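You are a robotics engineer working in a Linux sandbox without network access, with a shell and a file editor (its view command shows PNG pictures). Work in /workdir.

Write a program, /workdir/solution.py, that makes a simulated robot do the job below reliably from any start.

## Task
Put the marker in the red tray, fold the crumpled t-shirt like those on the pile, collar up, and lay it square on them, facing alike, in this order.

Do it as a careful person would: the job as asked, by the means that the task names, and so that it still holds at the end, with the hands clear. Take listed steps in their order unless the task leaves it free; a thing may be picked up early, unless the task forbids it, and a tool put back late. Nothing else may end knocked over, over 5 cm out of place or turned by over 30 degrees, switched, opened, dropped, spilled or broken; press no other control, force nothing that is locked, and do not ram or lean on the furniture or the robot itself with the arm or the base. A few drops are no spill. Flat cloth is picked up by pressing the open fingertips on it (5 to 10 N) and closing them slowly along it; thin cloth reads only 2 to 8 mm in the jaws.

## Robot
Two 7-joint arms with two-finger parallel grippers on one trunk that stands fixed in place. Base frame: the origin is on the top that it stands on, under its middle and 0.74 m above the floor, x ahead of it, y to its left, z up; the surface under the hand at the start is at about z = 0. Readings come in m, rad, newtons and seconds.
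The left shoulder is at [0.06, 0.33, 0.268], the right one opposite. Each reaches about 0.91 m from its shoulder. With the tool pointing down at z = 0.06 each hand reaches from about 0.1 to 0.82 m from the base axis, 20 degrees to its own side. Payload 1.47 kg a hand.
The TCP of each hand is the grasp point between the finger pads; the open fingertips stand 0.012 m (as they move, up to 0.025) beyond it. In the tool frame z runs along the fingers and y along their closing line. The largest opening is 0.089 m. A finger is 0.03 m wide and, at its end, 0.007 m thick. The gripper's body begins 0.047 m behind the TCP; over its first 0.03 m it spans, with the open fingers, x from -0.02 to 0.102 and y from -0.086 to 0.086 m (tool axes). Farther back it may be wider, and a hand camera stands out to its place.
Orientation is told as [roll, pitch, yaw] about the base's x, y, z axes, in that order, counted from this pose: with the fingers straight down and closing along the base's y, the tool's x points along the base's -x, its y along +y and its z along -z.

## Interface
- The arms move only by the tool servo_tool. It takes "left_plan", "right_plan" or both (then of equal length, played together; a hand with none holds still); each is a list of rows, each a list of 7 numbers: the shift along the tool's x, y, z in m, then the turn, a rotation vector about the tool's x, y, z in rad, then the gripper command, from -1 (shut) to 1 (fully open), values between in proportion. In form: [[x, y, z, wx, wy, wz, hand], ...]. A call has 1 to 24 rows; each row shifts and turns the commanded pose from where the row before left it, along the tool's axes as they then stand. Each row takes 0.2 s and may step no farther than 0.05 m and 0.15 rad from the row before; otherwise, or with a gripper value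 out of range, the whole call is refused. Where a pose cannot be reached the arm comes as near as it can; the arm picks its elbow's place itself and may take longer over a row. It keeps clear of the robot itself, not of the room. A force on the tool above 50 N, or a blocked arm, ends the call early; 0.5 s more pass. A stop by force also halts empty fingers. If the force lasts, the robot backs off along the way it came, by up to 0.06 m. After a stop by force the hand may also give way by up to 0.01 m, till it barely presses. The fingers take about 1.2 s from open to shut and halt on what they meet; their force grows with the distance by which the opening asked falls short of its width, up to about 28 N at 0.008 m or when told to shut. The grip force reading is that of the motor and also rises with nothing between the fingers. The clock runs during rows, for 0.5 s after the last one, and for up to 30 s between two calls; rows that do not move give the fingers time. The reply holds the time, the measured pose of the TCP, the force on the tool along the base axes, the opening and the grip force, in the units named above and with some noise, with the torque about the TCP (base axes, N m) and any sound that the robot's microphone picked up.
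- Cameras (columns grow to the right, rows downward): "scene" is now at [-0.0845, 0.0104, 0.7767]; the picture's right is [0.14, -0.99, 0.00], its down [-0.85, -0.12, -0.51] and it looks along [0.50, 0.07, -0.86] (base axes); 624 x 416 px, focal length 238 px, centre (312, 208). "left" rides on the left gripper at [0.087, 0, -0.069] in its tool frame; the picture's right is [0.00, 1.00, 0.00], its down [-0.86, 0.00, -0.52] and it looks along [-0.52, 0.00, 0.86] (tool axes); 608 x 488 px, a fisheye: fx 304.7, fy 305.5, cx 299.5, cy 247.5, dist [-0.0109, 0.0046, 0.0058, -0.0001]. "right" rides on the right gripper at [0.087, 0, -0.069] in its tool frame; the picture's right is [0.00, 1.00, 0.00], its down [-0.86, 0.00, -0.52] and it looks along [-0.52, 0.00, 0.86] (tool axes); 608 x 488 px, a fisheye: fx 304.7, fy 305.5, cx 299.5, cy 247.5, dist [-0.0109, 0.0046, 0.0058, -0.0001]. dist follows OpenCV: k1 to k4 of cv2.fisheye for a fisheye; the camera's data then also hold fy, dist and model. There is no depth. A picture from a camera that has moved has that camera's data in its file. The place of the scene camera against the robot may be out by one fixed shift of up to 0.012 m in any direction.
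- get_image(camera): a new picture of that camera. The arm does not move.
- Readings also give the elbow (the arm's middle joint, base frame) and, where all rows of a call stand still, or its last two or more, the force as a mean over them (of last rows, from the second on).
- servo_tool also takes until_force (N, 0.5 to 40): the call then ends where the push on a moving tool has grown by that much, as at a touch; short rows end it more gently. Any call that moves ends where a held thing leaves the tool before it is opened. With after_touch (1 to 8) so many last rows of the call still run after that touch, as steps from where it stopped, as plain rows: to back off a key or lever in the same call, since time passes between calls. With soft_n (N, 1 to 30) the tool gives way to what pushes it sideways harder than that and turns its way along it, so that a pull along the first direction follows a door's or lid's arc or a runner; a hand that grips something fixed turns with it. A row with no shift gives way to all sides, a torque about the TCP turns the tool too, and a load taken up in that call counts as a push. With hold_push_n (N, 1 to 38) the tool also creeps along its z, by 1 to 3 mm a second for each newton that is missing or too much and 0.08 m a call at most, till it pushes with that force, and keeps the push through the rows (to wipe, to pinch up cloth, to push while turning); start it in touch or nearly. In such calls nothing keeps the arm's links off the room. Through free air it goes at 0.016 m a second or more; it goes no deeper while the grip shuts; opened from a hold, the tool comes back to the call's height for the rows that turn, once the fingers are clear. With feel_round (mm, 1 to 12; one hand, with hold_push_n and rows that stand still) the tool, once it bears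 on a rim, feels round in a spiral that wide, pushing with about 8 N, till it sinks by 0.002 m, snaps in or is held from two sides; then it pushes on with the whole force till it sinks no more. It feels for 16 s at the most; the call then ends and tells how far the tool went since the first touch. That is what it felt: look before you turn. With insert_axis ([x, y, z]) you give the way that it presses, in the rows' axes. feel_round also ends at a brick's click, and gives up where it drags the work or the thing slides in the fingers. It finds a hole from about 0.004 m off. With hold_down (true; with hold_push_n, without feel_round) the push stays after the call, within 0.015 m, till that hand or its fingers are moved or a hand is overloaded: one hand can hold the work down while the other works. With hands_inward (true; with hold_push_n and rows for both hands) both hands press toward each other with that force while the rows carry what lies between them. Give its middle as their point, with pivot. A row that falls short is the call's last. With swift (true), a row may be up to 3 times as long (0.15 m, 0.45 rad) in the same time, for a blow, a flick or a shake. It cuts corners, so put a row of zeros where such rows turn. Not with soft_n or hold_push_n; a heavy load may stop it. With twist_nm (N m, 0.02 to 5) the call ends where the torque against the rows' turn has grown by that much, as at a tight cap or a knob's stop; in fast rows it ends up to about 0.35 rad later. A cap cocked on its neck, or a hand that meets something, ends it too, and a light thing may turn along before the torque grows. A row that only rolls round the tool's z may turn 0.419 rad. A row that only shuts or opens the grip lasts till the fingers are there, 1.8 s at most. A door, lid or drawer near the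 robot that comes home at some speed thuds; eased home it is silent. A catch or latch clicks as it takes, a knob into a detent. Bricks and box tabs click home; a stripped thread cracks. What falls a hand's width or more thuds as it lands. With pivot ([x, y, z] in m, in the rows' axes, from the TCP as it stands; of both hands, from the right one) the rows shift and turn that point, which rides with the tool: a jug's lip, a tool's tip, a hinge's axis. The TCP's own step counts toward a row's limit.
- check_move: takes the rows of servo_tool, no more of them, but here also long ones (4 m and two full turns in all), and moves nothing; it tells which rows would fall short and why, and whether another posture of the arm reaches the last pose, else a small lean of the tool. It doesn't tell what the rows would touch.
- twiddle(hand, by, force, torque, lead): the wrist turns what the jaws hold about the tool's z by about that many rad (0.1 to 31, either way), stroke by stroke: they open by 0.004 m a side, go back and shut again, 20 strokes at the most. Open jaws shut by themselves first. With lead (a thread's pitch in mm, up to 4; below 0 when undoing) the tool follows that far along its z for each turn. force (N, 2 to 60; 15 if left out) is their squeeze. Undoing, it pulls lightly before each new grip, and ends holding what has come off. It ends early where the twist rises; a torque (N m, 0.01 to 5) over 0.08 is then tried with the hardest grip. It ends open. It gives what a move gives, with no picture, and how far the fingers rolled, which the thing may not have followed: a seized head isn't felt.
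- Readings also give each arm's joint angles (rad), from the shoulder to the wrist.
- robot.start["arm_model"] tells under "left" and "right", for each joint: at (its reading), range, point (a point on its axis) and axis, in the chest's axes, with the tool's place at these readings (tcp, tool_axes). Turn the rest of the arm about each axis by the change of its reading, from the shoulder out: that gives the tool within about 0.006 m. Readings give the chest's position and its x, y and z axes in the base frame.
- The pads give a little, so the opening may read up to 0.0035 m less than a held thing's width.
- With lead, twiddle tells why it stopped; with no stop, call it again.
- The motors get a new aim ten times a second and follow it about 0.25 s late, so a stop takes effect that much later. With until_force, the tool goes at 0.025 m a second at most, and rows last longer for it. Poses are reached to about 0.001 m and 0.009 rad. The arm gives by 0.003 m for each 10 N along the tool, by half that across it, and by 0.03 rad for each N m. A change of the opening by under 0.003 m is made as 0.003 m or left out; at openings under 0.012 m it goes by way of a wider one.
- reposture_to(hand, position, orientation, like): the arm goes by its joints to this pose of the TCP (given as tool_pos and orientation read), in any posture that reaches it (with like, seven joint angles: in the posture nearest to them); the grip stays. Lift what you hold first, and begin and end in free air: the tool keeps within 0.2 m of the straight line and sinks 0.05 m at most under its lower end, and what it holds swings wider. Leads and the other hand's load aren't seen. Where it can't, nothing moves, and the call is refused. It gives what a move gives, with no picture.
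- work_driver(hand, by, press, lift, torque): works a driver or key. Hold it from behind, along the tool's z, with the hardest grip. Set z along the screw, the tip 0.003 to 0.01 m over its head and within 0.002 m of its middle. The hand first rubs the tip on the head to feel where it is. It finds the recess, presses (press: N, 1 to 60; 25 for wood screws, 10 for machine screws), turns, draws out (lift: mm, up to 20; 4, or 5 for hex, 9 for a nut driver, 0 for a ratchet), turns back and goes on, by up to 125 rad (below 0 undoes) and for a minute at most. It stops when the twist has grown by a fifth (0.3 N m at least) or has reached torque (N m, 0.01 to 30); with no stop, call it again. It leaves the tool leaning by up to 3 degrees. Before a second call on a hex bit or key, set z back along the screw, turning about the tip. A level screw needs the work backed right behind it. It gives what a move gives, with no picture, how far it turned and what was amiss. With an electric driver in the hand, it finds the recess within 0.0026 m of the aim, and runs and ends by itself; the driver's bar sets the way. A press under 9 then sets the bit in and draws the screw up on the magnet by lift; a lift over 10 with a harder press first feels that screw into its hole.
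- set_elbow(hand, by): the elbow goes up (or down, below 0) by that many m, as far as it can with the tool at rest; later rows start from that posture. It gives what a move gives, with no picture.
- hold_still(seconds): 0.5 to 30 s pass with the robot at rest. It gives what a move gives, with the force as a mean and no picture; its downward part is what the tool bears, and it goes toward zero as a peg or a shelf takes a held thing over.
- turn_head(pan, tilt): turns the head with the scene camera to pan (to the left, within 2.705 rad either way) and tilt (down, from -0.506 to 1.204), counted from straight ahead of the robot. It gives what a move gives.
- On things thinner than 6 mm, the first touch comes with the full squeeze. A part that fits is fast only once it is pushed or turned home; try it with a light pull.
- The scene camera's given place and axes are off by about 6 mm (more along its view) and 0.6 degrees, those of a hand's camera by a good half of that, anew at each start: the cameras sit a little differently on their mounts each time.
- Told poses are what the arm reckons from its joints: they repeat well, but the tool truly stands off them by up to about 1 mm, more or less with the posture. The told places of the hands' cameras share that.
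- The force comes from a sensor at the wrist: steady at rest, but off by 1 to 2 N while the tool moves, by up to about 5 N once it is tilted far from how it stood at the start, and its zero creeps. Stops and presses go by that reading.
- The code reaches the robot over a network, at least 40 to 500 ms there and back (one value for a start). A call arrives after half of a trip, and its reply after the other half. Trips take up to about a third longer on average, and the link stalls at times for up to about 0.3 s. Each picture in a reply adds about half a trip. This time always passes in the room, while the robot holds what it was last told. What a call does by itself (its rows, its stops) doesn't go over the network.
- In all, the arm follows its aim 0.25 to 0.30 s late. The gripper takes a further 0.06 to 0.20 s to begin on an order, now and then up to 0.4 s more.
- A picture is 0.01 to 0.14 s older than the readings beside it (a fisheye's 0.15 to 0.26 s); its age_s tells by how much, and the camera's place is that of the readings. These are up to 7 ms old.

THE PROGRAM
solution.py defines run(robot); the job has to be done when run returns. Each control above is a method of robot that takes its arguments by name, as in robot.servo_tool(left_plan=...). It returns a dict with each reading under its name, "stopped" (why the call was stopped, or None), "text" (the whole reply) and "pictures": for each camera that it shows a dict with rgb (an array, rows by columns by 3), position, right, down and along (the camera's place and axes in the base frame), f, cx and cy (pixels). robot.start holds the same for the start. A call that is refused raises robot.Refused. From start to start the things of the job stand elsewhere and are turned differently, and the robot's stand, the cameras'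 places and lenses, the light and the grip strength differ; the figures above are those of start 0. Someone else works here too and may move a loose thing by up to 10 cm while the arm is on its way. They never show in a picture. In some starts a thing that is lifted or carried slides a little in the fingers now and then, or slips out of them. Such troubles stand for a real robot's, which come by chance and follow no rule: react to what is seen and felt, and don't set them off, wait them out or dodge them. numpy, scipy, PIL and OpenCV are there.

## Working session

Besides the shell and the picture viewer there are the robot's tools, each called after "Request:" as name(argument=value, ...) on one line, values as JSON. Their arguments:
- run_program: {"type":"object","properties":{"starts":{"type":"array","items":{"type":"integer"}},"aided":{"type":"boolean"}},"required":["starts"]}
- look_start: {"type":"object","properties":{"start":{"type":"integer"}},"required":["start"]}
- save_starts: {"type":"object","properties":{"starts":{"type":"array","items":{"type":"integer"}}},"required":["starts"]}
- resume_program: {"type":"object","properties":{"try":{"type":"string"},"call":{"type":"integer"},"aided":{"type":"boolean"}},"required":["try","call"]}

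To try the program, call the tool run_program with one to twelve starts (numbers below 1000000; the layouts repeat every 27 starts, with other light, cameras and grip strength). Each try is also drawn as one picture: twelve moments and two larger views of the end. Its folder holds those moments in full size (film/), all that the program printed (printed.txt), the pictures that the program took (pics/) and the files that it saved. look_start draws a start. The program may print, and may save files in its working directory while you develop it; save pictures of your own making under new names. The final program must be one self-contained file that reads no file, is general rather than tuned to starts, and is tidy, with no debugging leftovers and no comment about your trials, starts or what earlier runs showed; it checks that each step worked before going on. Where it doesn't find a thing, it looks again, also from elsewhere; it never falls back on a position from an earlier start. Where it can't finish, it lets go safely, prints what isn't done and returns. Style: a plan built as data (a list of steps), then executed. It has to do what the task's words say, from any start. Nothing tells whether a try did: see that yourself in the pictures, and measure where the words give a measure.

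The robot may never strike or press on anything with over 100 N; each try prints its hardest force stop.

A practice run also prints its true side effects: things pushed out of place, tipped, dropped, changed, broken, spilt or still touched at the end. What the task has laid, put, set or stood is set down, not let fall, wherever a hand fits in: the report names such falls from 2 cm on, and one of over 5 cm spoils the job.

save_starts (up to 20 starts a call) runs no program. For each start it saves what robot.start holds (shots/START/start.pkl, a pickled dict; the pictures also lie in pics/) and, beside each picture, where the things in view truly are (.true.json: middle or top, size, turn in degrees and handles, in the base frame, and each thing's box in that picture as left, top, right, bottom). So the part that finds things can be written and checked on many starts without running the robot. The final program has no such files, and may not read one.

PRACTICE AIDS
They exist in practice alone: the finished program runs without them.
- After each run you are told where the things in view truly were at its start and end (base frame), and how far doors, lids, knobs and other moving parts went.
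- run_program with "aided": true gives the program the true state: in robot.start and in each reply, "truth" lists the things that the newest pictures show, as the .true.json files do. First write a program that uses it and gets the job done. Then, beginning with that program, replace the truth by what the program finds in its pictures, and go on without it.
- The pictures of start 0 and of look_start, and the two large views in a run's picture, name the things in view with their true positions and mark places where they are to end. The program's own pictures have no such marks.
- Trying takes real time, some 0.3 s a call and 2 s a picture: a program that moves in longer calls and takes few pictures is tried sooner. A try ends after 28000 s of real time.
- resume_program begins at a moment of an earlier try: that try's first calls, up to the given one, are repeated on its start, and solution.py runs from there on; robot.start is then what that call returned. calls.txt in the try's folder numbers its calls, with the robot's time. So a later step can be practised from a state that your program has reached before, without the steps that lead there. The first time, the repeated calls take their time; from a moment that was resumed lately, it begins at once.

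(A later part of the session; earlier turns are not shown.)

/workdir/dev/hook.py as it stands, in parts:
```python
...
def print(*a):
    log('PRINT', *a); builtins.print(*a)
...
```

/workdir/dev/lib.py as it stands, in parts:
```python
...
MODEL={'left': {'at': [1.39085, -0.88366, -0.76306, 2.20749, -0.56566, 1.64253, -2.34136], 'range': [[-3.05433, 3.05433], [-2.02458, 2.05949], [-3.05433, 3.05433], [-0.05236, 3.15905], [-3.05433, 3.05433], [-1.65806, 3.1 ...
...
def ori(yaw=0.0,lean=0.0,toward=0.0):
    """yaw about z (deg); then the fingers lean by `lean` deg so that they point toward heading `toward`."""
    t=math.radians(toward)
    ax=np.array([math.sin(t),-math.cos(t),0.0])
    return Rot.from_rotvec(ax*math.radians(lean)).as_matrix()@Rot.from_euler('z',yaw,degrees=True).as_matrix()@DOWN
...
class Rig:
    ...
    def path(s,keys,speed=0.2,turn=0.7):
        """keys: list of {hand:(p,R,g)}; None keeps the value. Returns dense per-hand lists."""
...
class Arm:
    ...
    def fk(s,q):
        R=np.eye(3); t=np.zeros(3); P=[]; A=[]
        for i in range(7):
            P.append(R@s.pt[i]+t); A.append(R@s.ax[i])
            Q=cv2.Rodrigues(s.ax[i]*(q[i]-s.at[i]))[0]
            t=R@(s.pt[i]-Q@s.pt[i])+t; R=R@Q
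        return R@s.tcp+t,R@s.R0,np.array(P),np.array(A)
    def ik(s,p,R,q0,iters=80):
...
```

```bash
cd /workdir && cat > /tmp/ik1.py <<'EOF'
import sys; sys.path.insert(0,'/workdir/dev')
from lib import *
np.set_printoptions(precision=3,suppress=True,linewidth=200)
arm=Arm(MODEL['right'])
for tip in [(0.153,-0.195,0.10),(0.153,-0.195,0.0),(0.17,-0.245,0.10),(0.17,-0.245,0.0),(0.135,-0.195,0.0)]:
    p=np.array(tip)+[0,0,0.025]; R=ori(180)
    sols=[]
    rng=np.random.default_rng(0)
    for i in range(300):
        q,e=arm.ik(p,R,rng.uniform(arm.rng[:,0],arm.rng[:,1]),120)
        if e<1e-3:
            c,C,P,A=arm.fk(q)
            off=P[4][:2]-p[:2]
            sols.append((round(math.degrees(math.atan2(off[1],off[0]))/15)*15,q,P[3],np.linalg.norm(P[4]-P[0])))
    print(tip)
    seen=set()
    for a,q,E,d in sorted(sols,key=lambda s:s[0]):
        if E[2]<0.35 or q[1]<-1.2 : continue
        key=(a,q[5]>0,abs(q[0])>1.5)
        if key in seen: continue
        seen.add(key); print('  ',a,q,E,round(d,3))
EOF
python3 /tmp/ik1.py | head -120
```

```text
(0.153, -0.195, 0.1)
   -105 [-1.784  1.329  2.66   3.129 -0.48   1.339  1.352] [ 0.026 -0.602  0.383] 0.143
   -30 [ 2.376  1.324 -2.136  2.9   -2.173 -1.457  2.581] [-0.109 -0.106  0.367] 0.211
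   -30 [-0.672 -1.171  0.984  2.877 -2.23  -1.326  2.695] [-0.115 -0.135  0.409] 0.217
   -15 [-0.477 -0.906  0.919  2.833 -2.369 -1.112  2.937] [-0.108 -0.196  0.474] 0.23
   -15 [ 2.586  1.004 -2.194  2.851 -2.311 -1.188  2.84 ] [-0.114 -0.172  0.451] 0.225
   0 [-0.404 -0.827  0.89   2.819 -2.424 -1.053  3.024] [-0.102 -0.217  0.491] 0.235
   0 [ 2.945  0.654 -2.351  2.785 -2.574 -0.934 -3.024] [-0.079 -0.264  0.523] 0.245
   15 [ 3.024  0.603 -2.394  2.775 -2.628 -0.902 -2.943] [-0.069 -0.279  0.531] 0.248
   15 [-0.139 -0.616  0.76   2.777 -2.613 -0.91  -2.964] [-0.072 -0.275  0.529] 0.247
   45 [-2.474  0.381 -2.918  2.73  -3.024 -0.787 -2.349] [ 0.004 -0.359  0.559] 0.261
   45 [ 0.668 -0.381  0.224  2.73  -3.024 -0.787 -2.348] [ 0.005 -0.359  0.559] 0.261
   60 [ 1.266 -0.381 -0.224  2.73   3.024 -0.787 -2.001] [ 0.053 -0.392  0.559] 0.261
   75 [ 1.615 -0.436 -0.474  2.741  2.872 -0.811 -1.774] [ 0.087 -0.41   0.553] 0.257
   75 [ 1.359 -0.391 -0.292  2.732  2.986 -0.791 -1.944] [ 0.061 -0.397  0.558] 0.26
   90 [ 1.958 -0.554 -0.695  2.765  2.686 -0.873 -1.496] [ 0.136 -0.428  0.538] 0.251
   105 [ 2.058 -0.606 -0.753  2.775  2.623 -0.904 -1.401] [ 0.155 -0.433  0.531] 0.248
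   120 [ 2.352 -0.842 -0.895  2.822  2.412 -1.063 -1.073] [ 0.228 -0.441  0.488] 0.234
   120 [-0.788  0.843  2.245  2.822  2.411 -1.064 -1.072] [ 0.228 -0.441  0.487] 0.234
   135 [ 2.615 -1.184 -0.987  2.879  2.224 -1.337 -0.751] [ 0.307 -0.423  0.405] 0.217
(0.153, -0.195, 0.0)
   -45 [ 2.326  1.26  -1.665  3.022 -1.703 -1.273  2.45 ] [-0.092 -0.092  0.362] 0.174
   -30 [-0.743 -0.772  1.352  2.985 -1.937 -0.817  2.608] [-0.05  -0.16   0.486] 0.185
   -30 [ 2.392  0.8   -1.782  2.989 -1.919 -0.843  2.593] [-0.053 -0.154  0.48 ] 0.184
   -15 [-0.666 -0.514  1.288  2.938 -2.152 -0.601  2.825] [-0.012 -0.209  0.53 ] 0.199
   0 [ 2.536  0.379 -1.878  2.901 -2.323 -0.504  3.024] [ 0.011 -0.235  0.546] 0.21
   0 [-0.607 -0.379  1.264  2.901 -2.323 -0.504  3.024] [ 0.011 -0.235  0.546] 0.21
   15 [-0.518 -0.244  1.248  2.855 -2.559 -0.429 -2.961] [ 0.037 -0.26   0.556] 0.224
   30 [ 2.708  0.167 -1.916  2.83  -2.727 -0.399 -2.739] [ 0.052 -0.272  0.56 ] 0.232
   45 [ 3.017  0.071 -2.122  2.806 -2.977 -0.377 -2.401] [ 0.072 -0.286  0.562] 0.238
   45 [-0.19  -0.076  1.08   2.806 -2.961 -0.377 -2.422] [ 0.071 -0.285  0.562] 0.239
   75 [-0.894  0.103  1.97   2.811  2.886 -0.382 -1.826] [ 0.104 -0.307  0.562] 0.237
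   75 [ 2.293 -0.126 -1.192  2.818  2.827 -0.387 -1.745] [ 0.108 -0.311  0.561] 0.235
   90 [ 2.433 -0.213 -1.252  2.844  2.621 -0.416 -1.47 ] [ 0.127 -0.322  0.558] 0.227
   105 [ 2.5   -0.312 -1.254  2.879  2.431 -0.464 -1.225] [ 0.149 -0.335  0.552] 0.217
   105 [-0.649  0.298  1.887  2.874  2.455 -0.456 -1.256] [ 0.146 -0.333  0.553] 0.218
   120 [ 2.564 -0.434 -1.27   2.918  2.247 -0.541 -1.001] [ 0.179 -0.347  0.54 ] 0.206
   135 [ 2.668 -0.729 -1.342  2.979  1.965 -0.779 -0.7  ] [ 0.249 -0.369  0.495] 0.187
   135 [-0.526  0.556  1.844  2.948  2.109 -0.633 -0.845] [ 0.209 -0.358  0.524] 0.197
(0.17, -0.245, 0.1)
   -45 [-0.921 -1.171  0.881  2.944 -2.312 -1.301  2.378] [-0.063 -0.101  0.413] 0.197
   -45 [ 2.214  1.18  -2.259  2.946 -2.309 -1.308  2.37 ] [-0.062 -0.099  0.41 ] 0.197
   -30 [-0.799 -1.029  0.84   2.92  -2.381 -1.184  2.52 ] [-0.075 -0.136  0.449] 0.205
   -30 [ 2.379  0.991 -2.315  2.913 -2.403 -1.153  2.562] [-0.076 -0.146  0.458] 0.207
   -15 [-0.505 -0.775  0.715  2.871 -2.561 -0.991  2.847] [-0.078 -0.214  0.505] 0.219
   0 [-0.33  -0.672  0.627  2.849 -2.666 -0.922  3.024] [-0.071 -0.253  0.524] 0.226
   15 [-0.027 -0.556  0.451  2.824 -2.831 -0.852 -2.987] [-0.054 -0.304  0.542] 0.233
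   30 [-2.755  0.482 -2.958  2.808 -3.024 -0.812 -2.673] [-0.027 -0.355  0.552] 0.238
   30 [ 0.387 -0.482  0.184  2.808 -3.024 -0.812 -2.672] [-0.027 -0.355  0.552] 0.238
   45 [ 0.927 -0.482 -0.183  2.808  3.024 -0.812 -2.297] [ 0.014 -0.408  0.552] 0.238
   60 [ 1.142 -0.512 -0.324  2.815  2.927 -0.827 -2.138] [ 0.034 -0.428  0.548] 0.236
   75 [ 1.497 -0.607 -0.544  2.835  2.749 -0.882 -1.848] [ 0.077 -0.462  0.534] 0.23
   75 [ 1.518 -0.615 -0.556  2.837  2.737 -0.887 -1.829] [ 0.081 -0.464  0.533] 0.229
   90 [ 1.879 -0.816 -0.744  2.879  2.525 -1.021 -1.47 ] [ 0.151 -0.497  0.497] 0.217
   105 [ 2.076 -0.99  -0.827  2.913  2.403 -1.153 -1.248] [ 0.203 -0.509  0.458] 0.207
   120 [-0.945  1.122  2.272  2.936  2.333 -1.26  -1.11 ] [ 0.238 -0.509  0.426] 0.2
(0.17, -0.245, 0.0)
   -60 [ 2.083  1.032 -1.793  3.099 -1.818 -1.042  2.131] [-0.016 -0.091  0.428] 0.152
   -60 [-1.034 -0.931  1.309  3.089 -1.87  -0.945  2.17 ] [-0.013 -0.109  0.454] 0.154
   -45 [-0.958 -0.705  1.212  3.061 -2.014 -0.737  2.297] [-0.001 -0.158  0.503] 0.163
   -45 [ 2.202  0.667 -1.948  3.054 -2.045 -0.703  2.328] [ 0.001 -0.167  0.51 ] 0.165
   -30 [-0.823 -0.479  1.102  3.011 -2.235 -0.549  2.542] [ 0.017 -0.215  0.539] 0.178
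   -30 [ 2.352  0.436 -2.06   2.998 -2.29  -0.518  2.611] [ 0.022 -0.225  0.544] 0.182
   -15 [ 2.556  0.272 -2.17   2.94  -2.566 -0.419  2.975] [ 0.042 -0.266  0.558] 0.199
   0 [-0.549 -0.255  0.95   2.934 -2.602 -0.411  3.024] [ 0.044 -0.27   0.559] 0.201
   0 [ 2.788  0.186 -2.314  2.91  -2.768 -0.383 -3.024] [ 0.055 -0.287  0.562] 0.208
   15 [ 3.024  0.143 -2.488  2.896 -2.899 -0.37  -2.837] [ 0.063 -0.298  0.564] 0.212
   30 [-2.907  0.114 -2.777  2.888 -3.024 -0.363 -2.653] [ 0.07  -0.308  0.565] 0.214
   30 [ 0.228 -0.115  0.371  2.888 -3.024 -0.363 -2.654] [ 0.07  -0.308  0.565] 0.214
   45 [ 1.115 -0.117 -0.394  2.889  3.015 -0.363 -2.299] [ 0.084 -0.326  0.565] 0.214
   45 [-2.056  0.114  2.771  2.888  3.024 -0.363 -2.315] [ 0.084 -0.325  0.565] 0.214
   60 [ 1.54  -0.16  -0.735  2.901  2.844 -0.374 -2.052] [ 0.095 -0.339  0.563] 0.21
   90 [ 1.994 -0.336 -1.02   2.964  2.445 -0.453 -1.497] [ 0.13  -0.376  0.554] 0.192
   105 [ 2.134 -0.474 -1.1    3.009  2.24  -0.546 -1.235] [ 0.16 -0.4   0.54] 0.178
   120 [ 2.187 -0.546 -1.138  3.028  2.158 -0.602 -1.137] [ 0.176 -0.411  0.53 ] 0.173
   120 [-0.837  0.787  1.893  3.072  1.956 -0.811 -0.928] [ 0.228 -0.442  0.487] 0.159
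   135 [ 2.394 -1.133 -1.389  3.105  1.77  -1.14  -0.788] [ 0.287 -0.47   0.401] 0.15
(0.135, -0.195, 0.0)
   -30 [-0.624 -0.783  1.316  3.019 -1.938 -0.82   2.679] [-0.07  -0.174  0.485] 0.175
   -30 [ 2.484  0.922 -1.781  3.035 -1.857 -0.948  2.613] [-0.088 -0.151  0.454] 0.171
   -15 [-0.589 -0.671  1.279  3.003 -2.018 -0.722  2.755] [-0.054 -0.194  0.507] 0.18
   0 [ 2.664  0.432 -1.941  2.948 -2.262 -0.531  3.024] [-0.011 -0.238  0.542] 0.196
   0 [-0.478 -0.432  1.201  2.948 -2.262 -0.532  3.024] [-0.011 -0.238  0.542] 0.196
   15 [ 2.853  0.228 -2.021  2.88  -2.61  -0.414 -2.813] [ 0.031 -0.272  0.559] 0.217
   30 [ 3.024  0.146 -2.113  2.853 -2.804 -0.385 -2.55 ] [ 0.05  -0.283  0.562] 0.225
   30 [-0.108 -0.141  1.025  2.85  -2.816 -0.383 -2.532] [ 0.051 -0.284  0.562] 0.225
   45 [-3.013  0.097 -2.297  2.84  -2.943 -0.373 -2.356] [ 0.061 -0.29   0.563] 0.229
   75 [ 2.078 -0.111 -0.906  2.844  2.902 -0.376 -1.743] [ 0.096 -0.31   0.563] 0.227
   90 [-0.905  0.141  2.114  2.85   2.815 -0.383 -1.624] [ 0.104 -0.314  0.562] 0.225
   90 [ 2.215 -0.14  -1.008  2.851  2.821 -0.383 -1.631] [ 0.103 -0.314  0.562] 0.225
   105 [ 2.486 -0.284 -1.151  2.899  2.497 -0.44  -1.195] [ 0.138 -0.33   0.555] 0.211
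   105 [-0.679  0.261  1.998  2.891  2.54  -0.429 -1.251] [ 0.133 -0.327  0.557] 0.213
   120 [ 2.517 -0.315 -1.163  2.91   2.441 -0.457 -1.122] [ 0.146 -0.332  0.553] 0.208
   135 [ 2.656 -0.525 -1.231  2.973  2.15  -0.6   -0.769] [ 0.199 -0.348  0.53 ] 0.189
   135 [-0.505  0.488  1.923  2.964  2.191 -0.572 -0.815] [ 0.19  -0.346  0.535] 0.192
   150 [ 2.734 -0.726 -1.298  3.012  1.976 -0.769 -0.588] [ 0.249 -0.356  0.497] 0.178
```

```bash
cd /workdir && diff dev/d_job_v6.txt src/d_job.py | grep -v '^>' | head -230
```

```text
9a10
12a14,17
15,16c20,21
< FOLD_FLOORS = {"left": PILE_HEIGHT + 0.012, "right": 0.026}
< STRIP_WIDTHS = {"left": 0.256, "right": 0.270}
---
17a23
27a34
36,37c43,44
<         self.edge = self.tray = self.pile = self.pile_home = None
<         self.shirt = self.folds = self.far_parts = self.pleated = None
---
72,75c79,97
<     def off_step(self, spots):
<         """The first of some spots at which both fingers stand on the pile, or both beside it."""
<         level = [spot for spot in spots if self.pile.covers(spot, 0.04) == self.pile.covers(spot, -0.035)]
<         return (level or spots)[0]
---
85,86c107
<         return splayed({hand: At(tip[:2] + by / 2 * unit(heading_of(middle - tip)), tip[2] + rise)
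<                         for hand, tip in tips.items()})
---
102c123
<         hands.move(splayed(low), splayed(high), splayed(clear), OVERVIEW)
---
186d206
<         marker = find_marker(picture)
187a208,211
190a215,256
245,248d310
<     def tray_side(self):
<         """The y up to which the tray reaches."""
<         return max(self.tray.at(a * self.tray.length / 2, b * self.tray.width / 2)[1] for a in (-1, 1) for b in (-1, 1))
< 
252d313
<         right = self.tray_side() + 0.15
253a315
255,256c317,322
<         hands.move({"left": At(hands.tip("left")[:2] + (0.03, 0.08), 0.2), "right": At((0.32, right - 0.10), 0.30)},
<                    {"left": At((0.52, right + span - 0.11), 0.53, 270), "right": At((0.52, right - 0.10), 0.53, 270)})
---
258,259c324
<         hands.move({"left": At((out + 0.03, right + span - 0.06), 0.53), "right": At((out + 0.03, right - 0.06), 0.53)},
<                    {"left": At((out, right + span - 0.015), 0.40), "right": At((out, right - 0.015), 0.40)})
---
266,271c331,336
<         hands.move({"left": At((self.edge + 0.06, left), 0.075), "right": At((self.edge + 0.06, right), 0.055)},
<                    {"left": At((0.38, left), 0.075), "right": At((0.30, right + 0.005), 0.055)})
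<         more = np.interp(self.edge, (0.47, 0.57, 0.62), (1.0, 0.35, 0.1))
<         hands.move({"left": At((0.22 - 0.055 * more, left), 0.17 + 0.03 * more),
<                     "right": At((0.155 - 0.03 * more, right + 0.003), 0.205 + 0.02 * more)})
<         hands.move({"left": At((0.205, left - 0.004), 0.135), "right": At((0.14, right + 0.007), 0.165)})
---
273c338
<         self.shirt = Box.between((0.255, right - 0.105), (0.31 - 0.025 * more, left))
---
326c391
<         ends = seen.border(self.shirt, np.arange(0.54, 0.65, 0.01), -1)
---
333c398
<         """Where the far side hangs over the edge, bring it on to the table by a pleat down the shirt's middle."""
---
337,338c402
<         self.pleated = short["left"] > 0.03 or short["right"] > 0.075
<         if not self.pleated:
---
340,347c404,410
<         hauls = {"left": np.clip(short["left"] + 0.01, 0.08, 0.15), "right": np.clip(short["right"] - 0.025, 0.08, 0.15)}
<         hem = [shirt.at(FAR_GRIPS["left"][0], -out) for out in np.arange(0.04, -0.021, -0.005)]
<         spots = {"left": self.off_step(hem), "right": shirt.at(0.07, -0.09)}
<         self.pinch({hand: (spots[hand], shirt.heading + CAMERA_OUTWARD[hand], shirt.heading + CAMERA_OUTWARD[hand])
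<                     for hand in HANDS}, 0.06)
<         floors = {hand: hands.tip(hand)[2] for hand in HANDS}
<         hands.move(*[{hand: At(spots[hand] + share * hauls[hand] * shirt.across, floors[hand] + lift) for hand in HANDS}
<                      for share, lift in ((0.2, 0.035), (0.6, 0.05), (1.0, 0.03))], speed=0.12)
---
350,356c413,415
<         guess = Box(shirt.at(0, hauls["right"] + 0.02), shirt.heading)
<         sleeve, match = seen.fit(along_polyline(FAR_HALF[4:8]), guess, 0.04, 10)
<         at_edge = Box(shirt.at(0, HALF_HEM - 0.03 - self.room(shirt, SHIRT_LENGTH)), shirt.heading)
<         self.far_parts = {"left": self.seam_frame(seen) or at_edge, "right": sleeve}
<         dbg("hauled", hauls, spots, sleeve.middle, sleeve.heading, match)
<         if match < 0.6:
<             raise Trouble("the far side did not come on to the table")
---
360,365c419,421
<         spots = {}
<         for hand, (station, grip) in FAR_GRIPS.items():
<             part = parts[hand]
<             spot = self.off_step([part.at(at, -min(grip, self.room(part, at))) for at in station - np.arange(0, 0.16, 0.01)])
<             spots[hand] = spot, part.heading + CAMERA_OUTWARD[hand], part.heading + 90
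<         self.pinch(spots, 0.045)
---
368,372d423
<         if self.pleated:
<             hands.move(*[{hand: At(self.shirt.at(stations[hand], slack - grips[hand]), z) for hand in HANDS}
<                          for slack, z in ((0.05, 0.10), (0.0, 0.085))], speed=0.12)
<             self.shirt = Box(self.shirt.at(0, -0.012), self.shirt.heading)
<             dbg_picture(self, "scene")
398,404c449,453
<         y = max(self.tray_side() - 0.08, np.interp(self.edge, (0.47, 0.57), (-0.21, -0.26)))
<         x = min(np.interp(y, (-0.26, -0.17), (0.37, 0.32)), self.edge - 0.165)
<         drawn = Box.between((x, y), (strip.at(SHIRT_LENGTH, 0)[0] - 0.015, y + 0.42))
<         hands.move(self.shoulders(middle + (0.01, 0.015), 0.07, strip.heading),
<                    self.shoulders(((middle[0] + x) / 2, middle[1] - 0.02), 0.24, (strip.heading + drawn.heading) / 2),
<                    self.shoulders(drawn.middle, 0.32, drawn.heading + 3),
<                    self.shoulders(drawn.at(0.13, 0), 0.30, drawn.heading), speed=0.18)
---
416,417c465,466
<         return splayed({"left": At(frame.at(0, -self.span / 2), z, heading + 90),
<                         "right": At(frame.at(0, self.span / 2), z, heading + 90)})
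---
424c473
<         lying = blobs(morph(seen.cloth & (GRID[..., 1] > held[1] + 0.1), cv2.MORPH_OPEN, 0.02), 0.02)
---
432c481
<         if match < 0.6:
---
435c484
<                      for back, z in ((-0.12, 0.19), (-0.025, 0.09), (-0.003, 0.035))], speed=0.16)
---
487c536
<                    self.shoulders(goal.at(-hang - 0.015, 0), hang + 0.06, heading), speed=0.15)
---
489c538
<         hands.move(self.shoulders(goal.at(-hang - 0.025, 0), hang + 0.015, heading),
---
504c553
<             pile = find_pile(picture, self.edge + 0.15, self.pile.middle, height)
---
514,529c563,578
<     def push_pile(self, shift):
<         """Slide the pile with the left hand's open fingers, set against the side that the shift leads away from."""
<         hands, pile = self.hands, self.pile
<         way = heading_of(shift)
<         inward = nearest_turn(pile.heading, way, 90)
<         depth = np.abs(pile.local(pile.middle + unit(inward))) @ (pile.length, pile.width) / 2
<         contact = pile.middle - depth / math.cos(math.radians(way - inward)) * unit(way)
<         start, end = contact - 0.04 * unit(inward), contact + shift - 0.015 * unit(inward)
<         yaw = nearest_turn(inward, 135, 180)
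<         hands.move({"left": At(z=max(hands.tip("left")[2], 0.14))}, {"left": At(start, 0.14, yaw, WIDE_OPEN)},
<                    {"left": At(z=0.04)})
<         if hands.move({"left": At(z=-0.006)}, speed=0.1, until_force=6.0):
<             raise Trouble("the fingers landed on something beside the pile")
<         hands.move({"left": At(contact - 0.015 * unit(inward))}, {"left": At(end)}, speed=0.07)
<         hands.move({"left": At(end - 0.025 * unit(inward))}, {"left": At(z=0.14)})
<         self.pile = Box(pile.middle + shift, pile.heading, pile.length, pile.width)
---
534,543c583,585
<         if self.pile_home is None:
<             self.pile_home = self.pile
<         packet = self.packet
<         beside = max(packet.at(-packet.length / 2, out)[1] for out in (-0.11, 0.11)) + self.pile.width / 2 + 0.016
<         shift = (np.interp(self.edge, (0.47, 0.62), (0.385, 0.405)), beside) - self.pile.middle
<         if shift[0] > 0.55 * abs(shift[1]):
<             self.push_pile(shift * (1, 0))
<             shift[0] = 0.0
<         self.push_pile(shift)
<         self.look_at_pile()
---
558,568c600,602
<         for _ in range(3):
<             shift = self.pile_home.middle - self.pile.middle
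<             if np.linalg.norm(shift) < 0.025:
<                 self.pile_home = None
<                 return
<             if abs(shift[0]) > 0.55 * abs(shift[1]) > 0.01:
<                 self.push_pile(shift * (0, 1))
<                 shift[1] = 0.0
<             self.push_pile(shift)
<             self.look_at_pile(PILE_HEIGHT + PACKET_HEIGHT)
<         raise Trouble("the pile is not back in its place")
---
579a614
595c630,631
<     Step("slide the pile back to its place", Job.return_pile, None),
---
624,625c660,662
<             if job.pile_home is not None:
<                 attempt(Job.return_pile, job)
---
```

```bash
cd /workdir && for r in 020_start14 020_start6 024_start34 024_start47; do echo == $r; grep PRINT runs/$r/log.txt | grep -v ease | cut -c1-220; done; ls dev
```

```text
== 020_start14
PRINT heap [ 0.3147 -0.044 ] 32.72757855140159 [0.3493 0.4061] 94.42140103967643
PRINT hem corner [0.4779 0.0906] -33.18968596833281 [0.4865 0.0797] 8.289996518170437 1.0
PRINT tension 0.65
PRINT near side [ 0.2624 -0.1601] 86.68058025218212 1.0
PRINT seam [0.252 0.254 0.253 0.253 0.254 0.253 0.251 0.25  0.25  0.249 0.248]
PRINT far side [ 0.2603 -0.1607] 85.66002794884095 1.0 [0.1415 0.1274]
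PRINT short {'left': np.float64(-0.0024949407712644978), 'right': np.float64(0.06331797789877586)}
PRINT strip [ 0.2739 -0.1617] 85.80379178254354 [0.2755 0.2575] {'left': array([ 0.3873, -0.1149]), 'right': array([ 0.1681, -0.1028])}
PRINT hem [0.3135 0.1541] 98.0887531407716 0.9166666666666666
PRINT ends [0.141 0.145 0.149 0.176 0.163 0.163 0.157 0.155 0.151 0.149 0.148 0.146 0.146 0.146 0.148 0.148 0.148 0.15  0.154 0.16  0.162 0.157 0.158] [0.182 0.182 0.184 0.184 0.184 0.184 0.184 0.185 0.186 0.187 0.186 0.
PRINT packet [0.337  0.0154] -79.01148802125414 0.3468 0.27215686274509804
PRINT print [ 0.342  -0.0461] -81.01994152690713 0.17530561869379213 [-0.0615  0.0047] [-0.0637 -0.0024]
PRINT Traceback (most recent call last):
== 020_start6
PRINT heap [0.3612 0.0136] 31.130102354156 [0.3967 0.4364] 97.4616554983203
PRINT hem corner [0.5706 0.0511] -33.84037814821009 [0.578  0.0454] 10.659621852108819 1.0
PRINT tension 1.2
PRINT near side [ 0.2379 -0.0801] 84.13433370449329 1.0
PRINT seam [0.268 0.269 0.27  0.269 0.27  0.267 0.266 0.265 0.262 0.259 0.256]
PRINT far side [ 0.2394 -0.071 ] 82.03534790440068 1.0  
PRINT short {'left': np.float64(-0.03378127862547356), 'right': np.float64(0.0006619559005282549)}
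PRINT strip [ 0.2463 -0.0719] 82.35365451585204 [0.2728 0.2794] {'left': array([ 0.3603, -0.0378]), 'right': array([ 0.1462, -0.003 ])}
PRINT hem [0.3233 0.231 ] 100.8299762447581 1.0
PRINT ends [0.156 0.166 0.179 0.174 0.171 0.168 0.166 0.165 0.165 0.163 0.165 0.165 0.167 0.169 0.171 0.175 0.181 0.182 0.176 0.17  0.167 0.162 0.16 ] [0.167 0.167 0.167 0.168 0.168 0.168 0.168 0.169 0.17  0.17  0.17  0.
PRINT packet [0.3482 0.1087] -78.97852787899988 0.34640000000000004 0.2770454545454546
PRINT print [0.3653 0.0519] -83.29633805749961 0.17159875061083907 [-0.0584 -0.0103] [-0.0657 -0.0017]
PRINT on pile [0.3347 0.5073] 3.557067976652661 0.15252856110466184 pile [0.3316 0.637 ] 0.0
PRINT nudge [-0.0033  0.1102] [0.3246 0.6171] [0.3283 0.7472] 183.55706797665266
PRINT Traceback (most recent call last):
== 024_start34
PRINT marker [0.5507 0.4644] 271.87078527255267 False
PRINT heap [0.3632 0.0096] 31.130102354156 [0.3956 0.4418] 97.19831759621519
PRINT hem corner [0.5648 0.0418] -37.515040685243214 [0.5702 0.0345] 5.36812705654586 1.0
PRINT tension 1.65
PRINT near side [ 0.2472 -0.049 ] 84.84936430541184 1.0
PRINT seam [0.275 0.274 0.273 0.272 0.271 0.268 0.265 0.259 0.256 0.255 0.254]
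PRINT far side [ 0.2568 -0.0494] 83.45666151102955 1.0 [0.1395 0.1434]
PRINT short {'left': np.float64(-0.02861363236062378), 'right': np.float64(0.018182440130122268)}
PRINT strip [ 0.2657 -0.0504] 84.06605727668527 [0.2673 0.2799] {'left': array([ 0.3757, -0.0146]), 'right': array([0.1662, 0.0143])}
PRINT hem [0.3035 0.2635] 90.56570643417554 1.0
PRINT ends [0.155 0.165 0.176 0.18  0.175 0.173 0.171 0.171 0.173 0.174 0.175 0.177 0.18  0.182 0.186 0.19  0.199 0.193 0.185 0.181 0.178 0.176 0.172] [0.169 0.169 0.171 0.171 0.172 0.174 0.174 0.176 0.176 0.175 0.176 0.
PRINT packet [0.3079 0.1412] -88.90227661810042 0.3632 0.2749142857142858
PRINT print [0.311  0.0763] -91.32522778040334 0.1626082659709575 [-0.0648 -0.0046]
PRINT pile [0.331  0.6438] 0.516164243221283 0.34459927728291817 0.2744753482070881
PRINT pile [0.3989 0.4788] 2.1816413402557373 0.3432397892125538 0.2753241002616925
PRINT pile [0.4072 0.4873] 6.753573894500732 0.34502523631807136 0.3088158761118782
PRINT laid [0.0062 0.0071] 5.765942537730723 stack [0.0086 0.0082] 0.0017854471055175347 0.0334917758501857
PRINT pile [0.3361 0.6646] 8.130102157592773 0.3441084239387418 0.30886424197958917
PRINT Done: the marker is in the tray, and the shirt lies folded on the pile.
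== 024_start47
PRINT marker [0.4092 0.4785] 259.98420583517253 False
PRINT heap [ 0.219  -0.0422] 31.806792694435323 [0.2458 0.387 ] 100.21968194530844
PRINT hem corner [0.3888 0.0724] -37.91172322717579 [0.3972 0.065 ] 6.5882767728242095 1.0
PRINT tension 1.0499999999999998
PRINT near side [ 0.2469 -0.0742] 86.64946160628557 1.0
PRINT far side [ 0.2567 -0.0792] 87.50048990846204 1.0 [0.1364 0.1201]
PRINT short {'left': np.float64(0.07282380484533577), 'right': np.float64(0.154434140558122)}
PRINT seam [0.171 0.173 0.173 0.173 0.174 0.173 0.173 0.172 0.17  0.172 0.172]
PRINT hauled {'left': np.float64(0.08282380484533576), 'right': np.float64(0.129434140558122)} {'left': array([0.3193, 0.5537]), 'right': array([ 0.3496, -0.0132])} [ 0.0826 -0.0449] 76.49366682355114 1.0
PRINT strip [ 0.2915 -0.0807] 87.7330997011658 [0.2486 0.2802] {'left': array([ 0.389 , -0.0526]), 'right': array([ 0.1969, -0.035 ])}
PRINT hem [0.3118 0.2331] 94.71607622874846 0.8953488372093024
PRINT ends [0.133 0.133 0.134 0.135 0.151 0.174 0.176 0.181 0.186 0.191 0.196 0.198 0.203 0.206 0.208 0.209 0.201 0.183 0.165 0.147 0.142 0.143 0.143] [0.177 0.176 0.174 0.173 0.172 0.172 0.171 0.17  0.168 0.167 0.164 0.
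PRINT packet [0.3234 0.1254] -86.1790974814626 0.36740000000000006 0.27925
PRINT print [0.3482 0.0631] -107.73102294406152 0.15073166357431197 [-0.0517 -0.0425]
PRINT pile [0.1833 0.5907] 1.5622248649597168 0.34657822213297584 0.2805502279723559
PRINT pile [0.431 0.447] -10.527786254882812 0.35058800797457945 0.2818468395659411
PRINT missed {'right': (array([ 0.2262, -0.0392]), 183.8209025185374, 93.8209025185374)}
PRINT pile [0.4315 0.4433] -11.309928894042969 0.3569286235302912 0.3216304567250996
PRINT laid [0.014  0.0066] 8.27588758845755 stack [ 0.0012 -0.0035] 0.006340615555711748 0.03978361715915851
PRINT pile [0.1754 0.6021] -12.61932373046875 0.36048067882091706 0.31946482973077645
PRINT Done: the marker is in the tray, and the shirt lies folded on the pile.
c_move_v6.txt
d_job_v1.txt
d_job_v2.txt
d_job_v3.txt
d_job_v4.txt
d_job_v5.txt
d_job_v6.txt
e1.py
e2.py
e3.py
e4.py
hook.py
lib.py
marker_only.py
v1.py
x1.py
x2.py
x3.py
x4.py
x5.py
```

```bash
cd /workdir && for r in 020_start14 020_start6 024_start34; do echo == $r; grep -E "^STATE|pic" runs/$r/log.txt | awk '{printf "%s ", ($1=="STATE")? "\n" $2 ":" $3 : $3}'; echo; done; cat tools/o.py
```

```text
== 020_start14

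0:get_ready 
2:survey c003_left c004_right 
4:pick_marker c005_left c007_left 
11:put_marker c013_right 
17:check_marker c018_left 
18:take_heap c020_right c021_left 
25:shake_out c027_scene c029_scene 
32:take_hem c033_left c034_scene 
37:spread c042_scene 
45:fold_near_side c046_right c048_right 
51:look_at_far_side c052_left c053_right 
53:haul_in 
53:fold_far_side 
60:lift_shoulders c061_left c062_right 
67:fold_in_half c068_scene c069_left c070_right c072_scene 
75:measure_packet c076_left c077_right 
77:lift_packet 
82:lay_packet c084_scene c086_scene 
88:look_at_pile c090_scene c091_left 
== 020_start6

0:get_ready 
2:survey c003_left c004_right 
4:pick_marker c005_left c007_left 
11:put_marker c013_right 
17:check_marker c018_left 
18:take_heap c020_right c021_left 
25:shake_out c027_scene c029_scene 
32:take_hem c033_left c034_scene 
37:spread c042_scene 
45:fold_near_side c046_right c048_right 
50:look_at_far_side c051_left c052_right 
52:haul_in 
52:fold_far_side 
59:lift_shoulders c060_left c061_right 
66:fold_in_half c067_scene c068_left c069_right c071_scene 
73:measure_packet c074_left c075_right 
75:lift_packet 
80:lay_packet c082_scene c084_scene 
86:look_at_pile c088_scene c089_left 
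89:nudge c094_right 
96:look_at_pile c098_scene c099_left 
== 024_start34

0:get_ready 
2:survey c003_left c004_right 
4:pick_marker c006_left c008_left c009_left 
13:put_marker c015_right 
18:check_marker c020_left 
20:take_heap c022_right c023_left 
27:shake_out c029_scene c031_scene 
34:take_hem c035_left c036_scene 
39:spread c044_scene 
47:fold_near_side c048_right c050_right 
52:look_at_far_side c053_left c054_right 
54:haul_in 
54:fold_far_side 
61:lift_shoulders c062_left c063_right 
68:fold_in_half c069_scene c070_left c071_right c073_scene 
76:measure_packet c077_left c078_right 
78:fetch_pile c080_left c086_left 
86:lift_packet c091_scene c093_scene 
93:lay_packet c095_scene c097_scene c099_scene 
102:check_stack c104_left 
104:return_pile c110_left 
import sys; sys.path.insert(0,'tools')
from vis import *
# usage: o.py z res x0 x1 y0 y1 cols files...
z,res=float(sys.argv[1]),float(sys.argv[2]); box=[float(a) for a in sys.argv[3:7]]; cols=int(sys.argv[7]); fs=sys.argv[8:]
def br(i): return np.clip(255*(i/255.)**0.7,0,255).astype(np.uint8)
mont([br(ortho(load(f),z,res=res,box=box)) for f in fs],'v/m1.png',cols,1,labels=[f[-32:] for f in fs])
```

```bash
cd /workdir && python3 tools/o.py 0.01 0.0016 0.0 0.68 -0.3 0.75 3 runs/020_start14/c052_left.png runs/020_start14/c061_left.png runs/020_start14/c069_left.png runs/020_start6/c051_left.png runs/020_start6/c060_left.png runs/020_start6/c068_left.png runs/024_start34/c053_left.png runs/024_start34/c062_left.png runs/024_start34/c070_left.png
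```

```text
(no output)
```

View /workdir/v/m1.png

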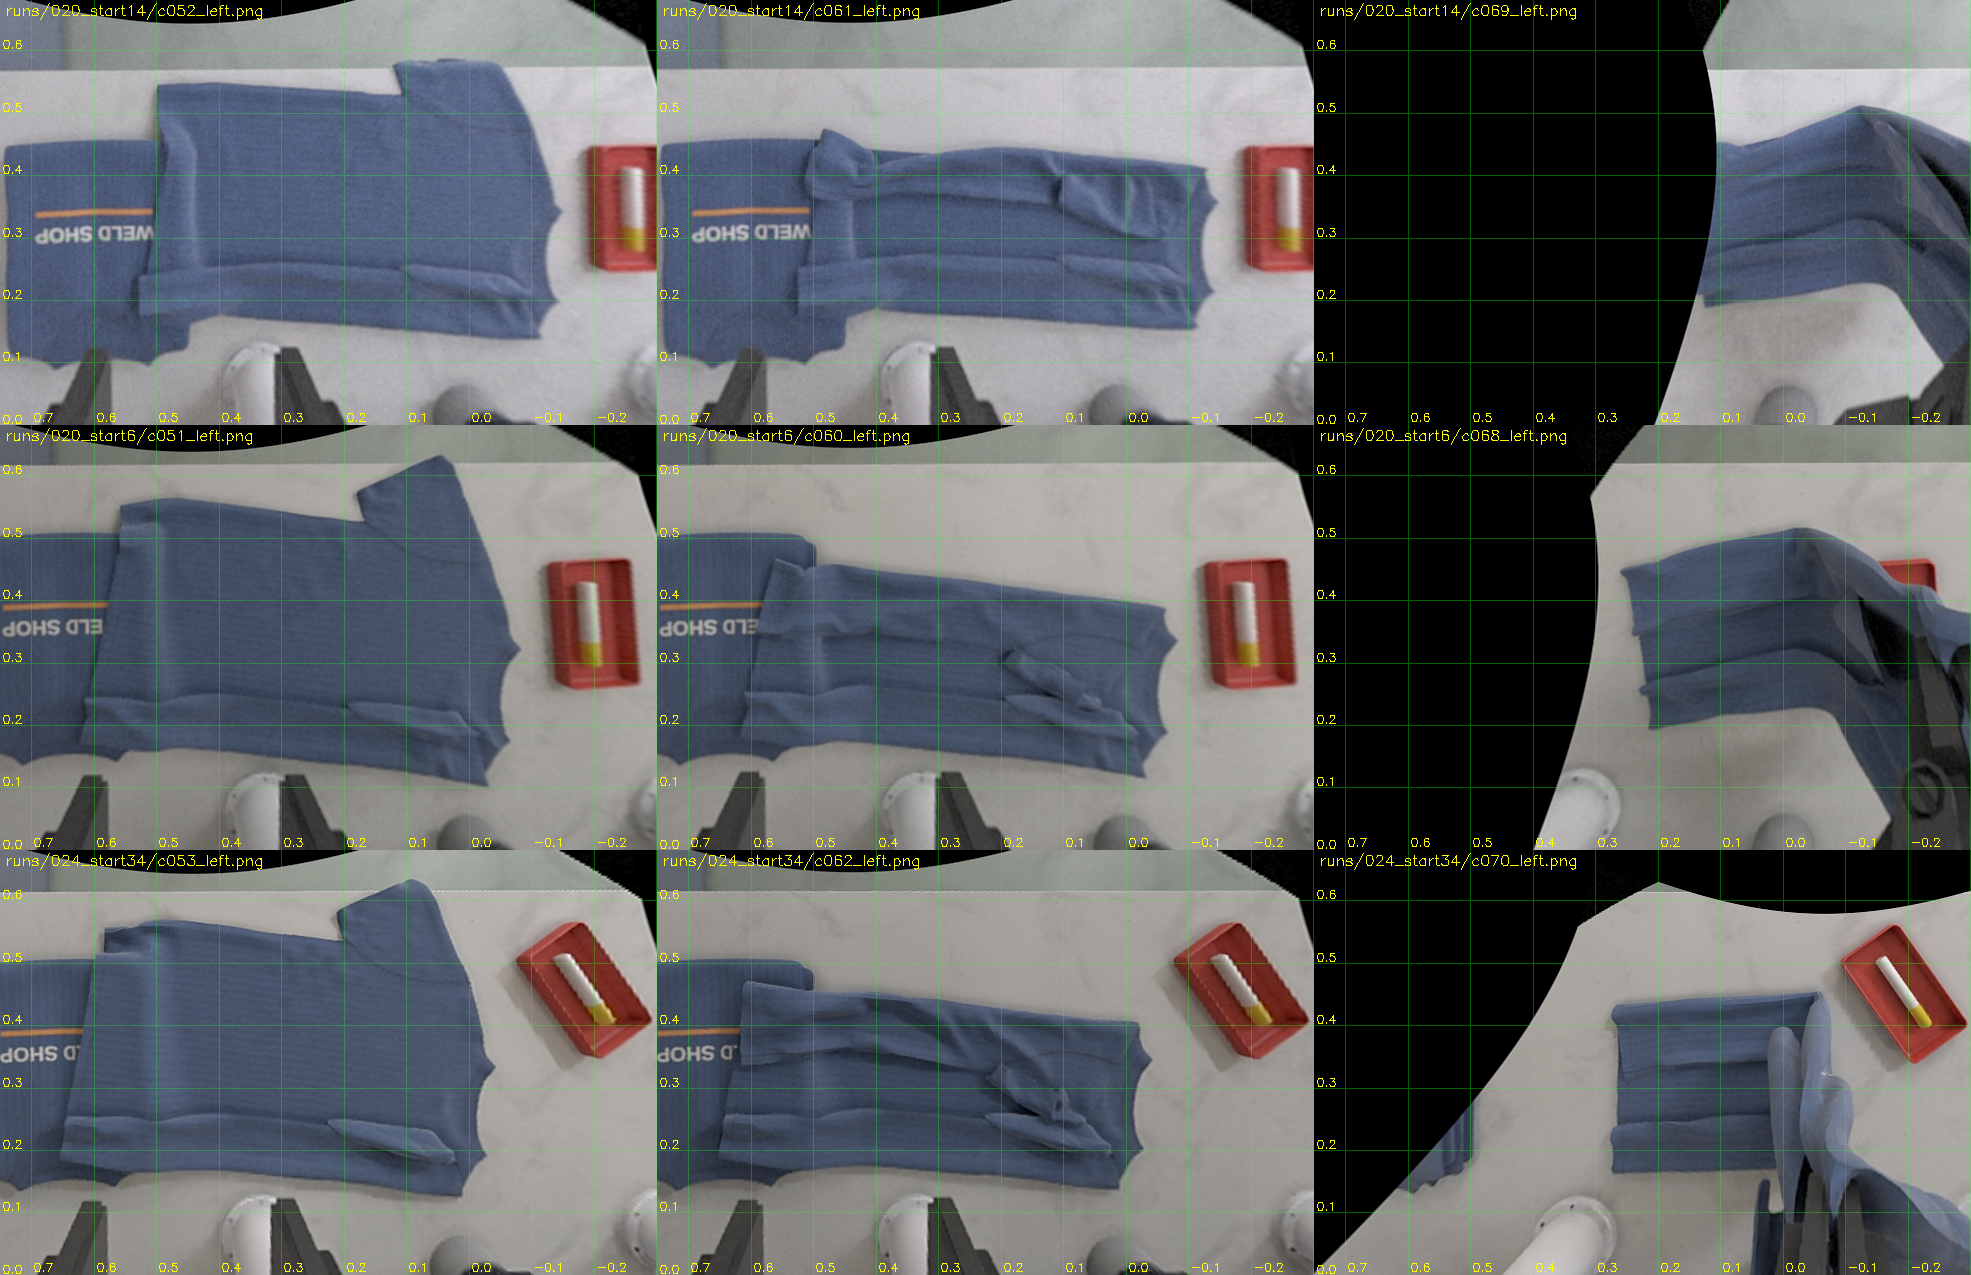

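```bash
cd /workdir && sed -n 372,398p src/d_job.py && cp src/d_job.py dev/d_job_v7.txt && cat tools/canned.py | head -40; cat /tmp/x.py
```

```text
    def room(self, frame, station):
        """How far out from a frame's axis, on its far side, the fingers still stand on the table."""
        return (self.edge - 0.03 - frame.at(station, 0)[0]) / -frame.across[0]

    def look_at_far_side(self):
        seen = self.silhouette()
        collar, match = seen.fit(along_polyline(NECKLINE), self.shirt, 0.04, 6)
        shirt = Box.between(collar.middle, (self.seam_frame(seen) or self.shirt).at(SHIRT_LENGTH, 0))
        stations = np.arange(0.06, 0.62, 0.015)
        near = straight_line(stations, seen.border(shirt, stations, 1))
        dbg("far side", shirt.middle, shirt.heading, match, near and near([0.1, 0.65]))
        if match < 0.7 or near is None:
            raise Trouble("the shirt does not lie flat")
        self.shirt = shirt
        self.folds = {hand: STRIP_WIDTHS[hand] - near(FAR_GRIPS[hand][0]) for hand in HANDS}
        self.far_parts = {hand: shirt for hand in HANDS}

    def seam_frame(self, seen):
        """Where the shirt would lie, going by the hem end of its far seam alone; None if that is not seen."""
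        ends = seen.border(self.shirt, np.arange(0.57, 0.655, 0.01), -1)
        if np.isfinite(ends).sum() < 4:
            return None
        dbg("seam", np.round(ends, 3))
        return Box(self.shirt.at(0, HALF_HEM - np.nanmedian(ends)), self.shirt.heading)

    def haul_in(self):
        """Where the far side hangs over the edge, a pleat along its fold line brings it on to the table."""
S=os.environ.get('S','6'); R='/workdir/runs/%s/'%{'6':'020_start6','4':'019_start4'}[S]
def both(a,b): return {'left':R+'c%03d_left'%a,'right':R+'c%03d_right'%b}
CANNED.update({'survey':both(3,4),'pick_marker':{'left':[R+'c005_left',R+'c007_left']},'put_marker':both(18,13),'check_marker':both(18,13),'take_heap':both(21,20),'take_hem':both(33,0),
 'fold_near_side':both(0,46),'look_at_far_side':both(51,52),'haul_in':both(60,61),'lift_shoulders':both(73,74) if S=='4' else both(60,61)})
import os
L=os.environ.get('L','A')
E_,P_,T_={'A':(0.565,(0.283,0.589),((0.39,-0.193),0)),'B':(0.465,(0.184,0.589),((0.245,-0.21),-9)),'C':(0.615,(0.334,0.639),((0.455,-0.194),35)),'D':(0.615,(0.334,0.539),((0.474,-0.277),0))}[L]
def survey(self):
    self.edge=E_; self.pile=Box(P_,0,0.343,0.275); self.tray=Box(*T_,0.2,0.11)
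    self.hands.move({"left": At((0.4,0.1), 0.2, 160)}); self.hands.move({"left": At(self.tray.middle, 0.15, grip=0.06)})
def pick_marker(self): pass
def put_marker(self): pass
def check_marker(self): pass
def take_heap(self):
    self.hands.move(OVERVIEW); o=np.array([E_-0.565,P_[1]-0.589])
    self.pinch({"right": (o+(0.40,0.02), 200, 0), "left": (o+(0.30,0.39), 250, 0)}, 0.045)
def take_hem(self): self.pinch({"left": ((E_-0.15,0.33), 200, 0)}, 0.025)
class Silhouette:
    def __init__(s,*a): pass
    def fit(s,m,g,*a): return g,1.0
    def border(s,f,st,side): return np.full(len(st),0.132)
Job.seam_frame=lambda s,seen: None
find_pile=lambda *a: None
Job.check_in_tray=lambda s,p: None
def look_at_tray(self):
    self.hands.move({"right": At((max(self.tray.middle[0] + 0.03, 0.42), self.tray.middle[1]), 0.3, 180, WIDE_OPEN)}); print('tray',self.tray.middle)
Job.look_at_tray=look_at_tray
def look_at_pile(self,height=0):
    x, y = max(self.pile.middle[0], 0.30), min(self.pile.middle[1], 0.62)
    self.hands.move({"left": At((x+0.02,y), 0.42, 180, WIDE_OPEN, lean=(4, 0))}); print('pile',self.pile.middle)
Job.look_at_pile=look_at_pile
def fold_in_half(self):
    hands=self.hands; held = (hands.tip("left")[:2] + hands.tip("right")[:2]) / 2
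    hem=Box(held+0.335*unit(hands.state['left'][3]-90),hands.state['left'][3]-90)
    hands.move(*[self.shoulders(hem.at(back, 0), z, hem.heading) for back, z in ((-0.3,0.3),(-0.12, 0.19), (-0.03, 0.09), (-0.01, 0.035))], speed=0.16)
    self.let_go({hand: SWEEP * hem.along for hand in HANDS}); self.hem=hem
def measure_packet(self): self.packet=Box(self.hem.at(-0.135,0),self.hem.heading-180,0.352,0.272); print('packet',self.packet.middle,self.packet.heading)
def check_stack(self): self.look_at_pile()
PLAN=[s._replace(action=globals().get(s.action.__name__,s.action),retry_from=None) for s in PLAN]
```

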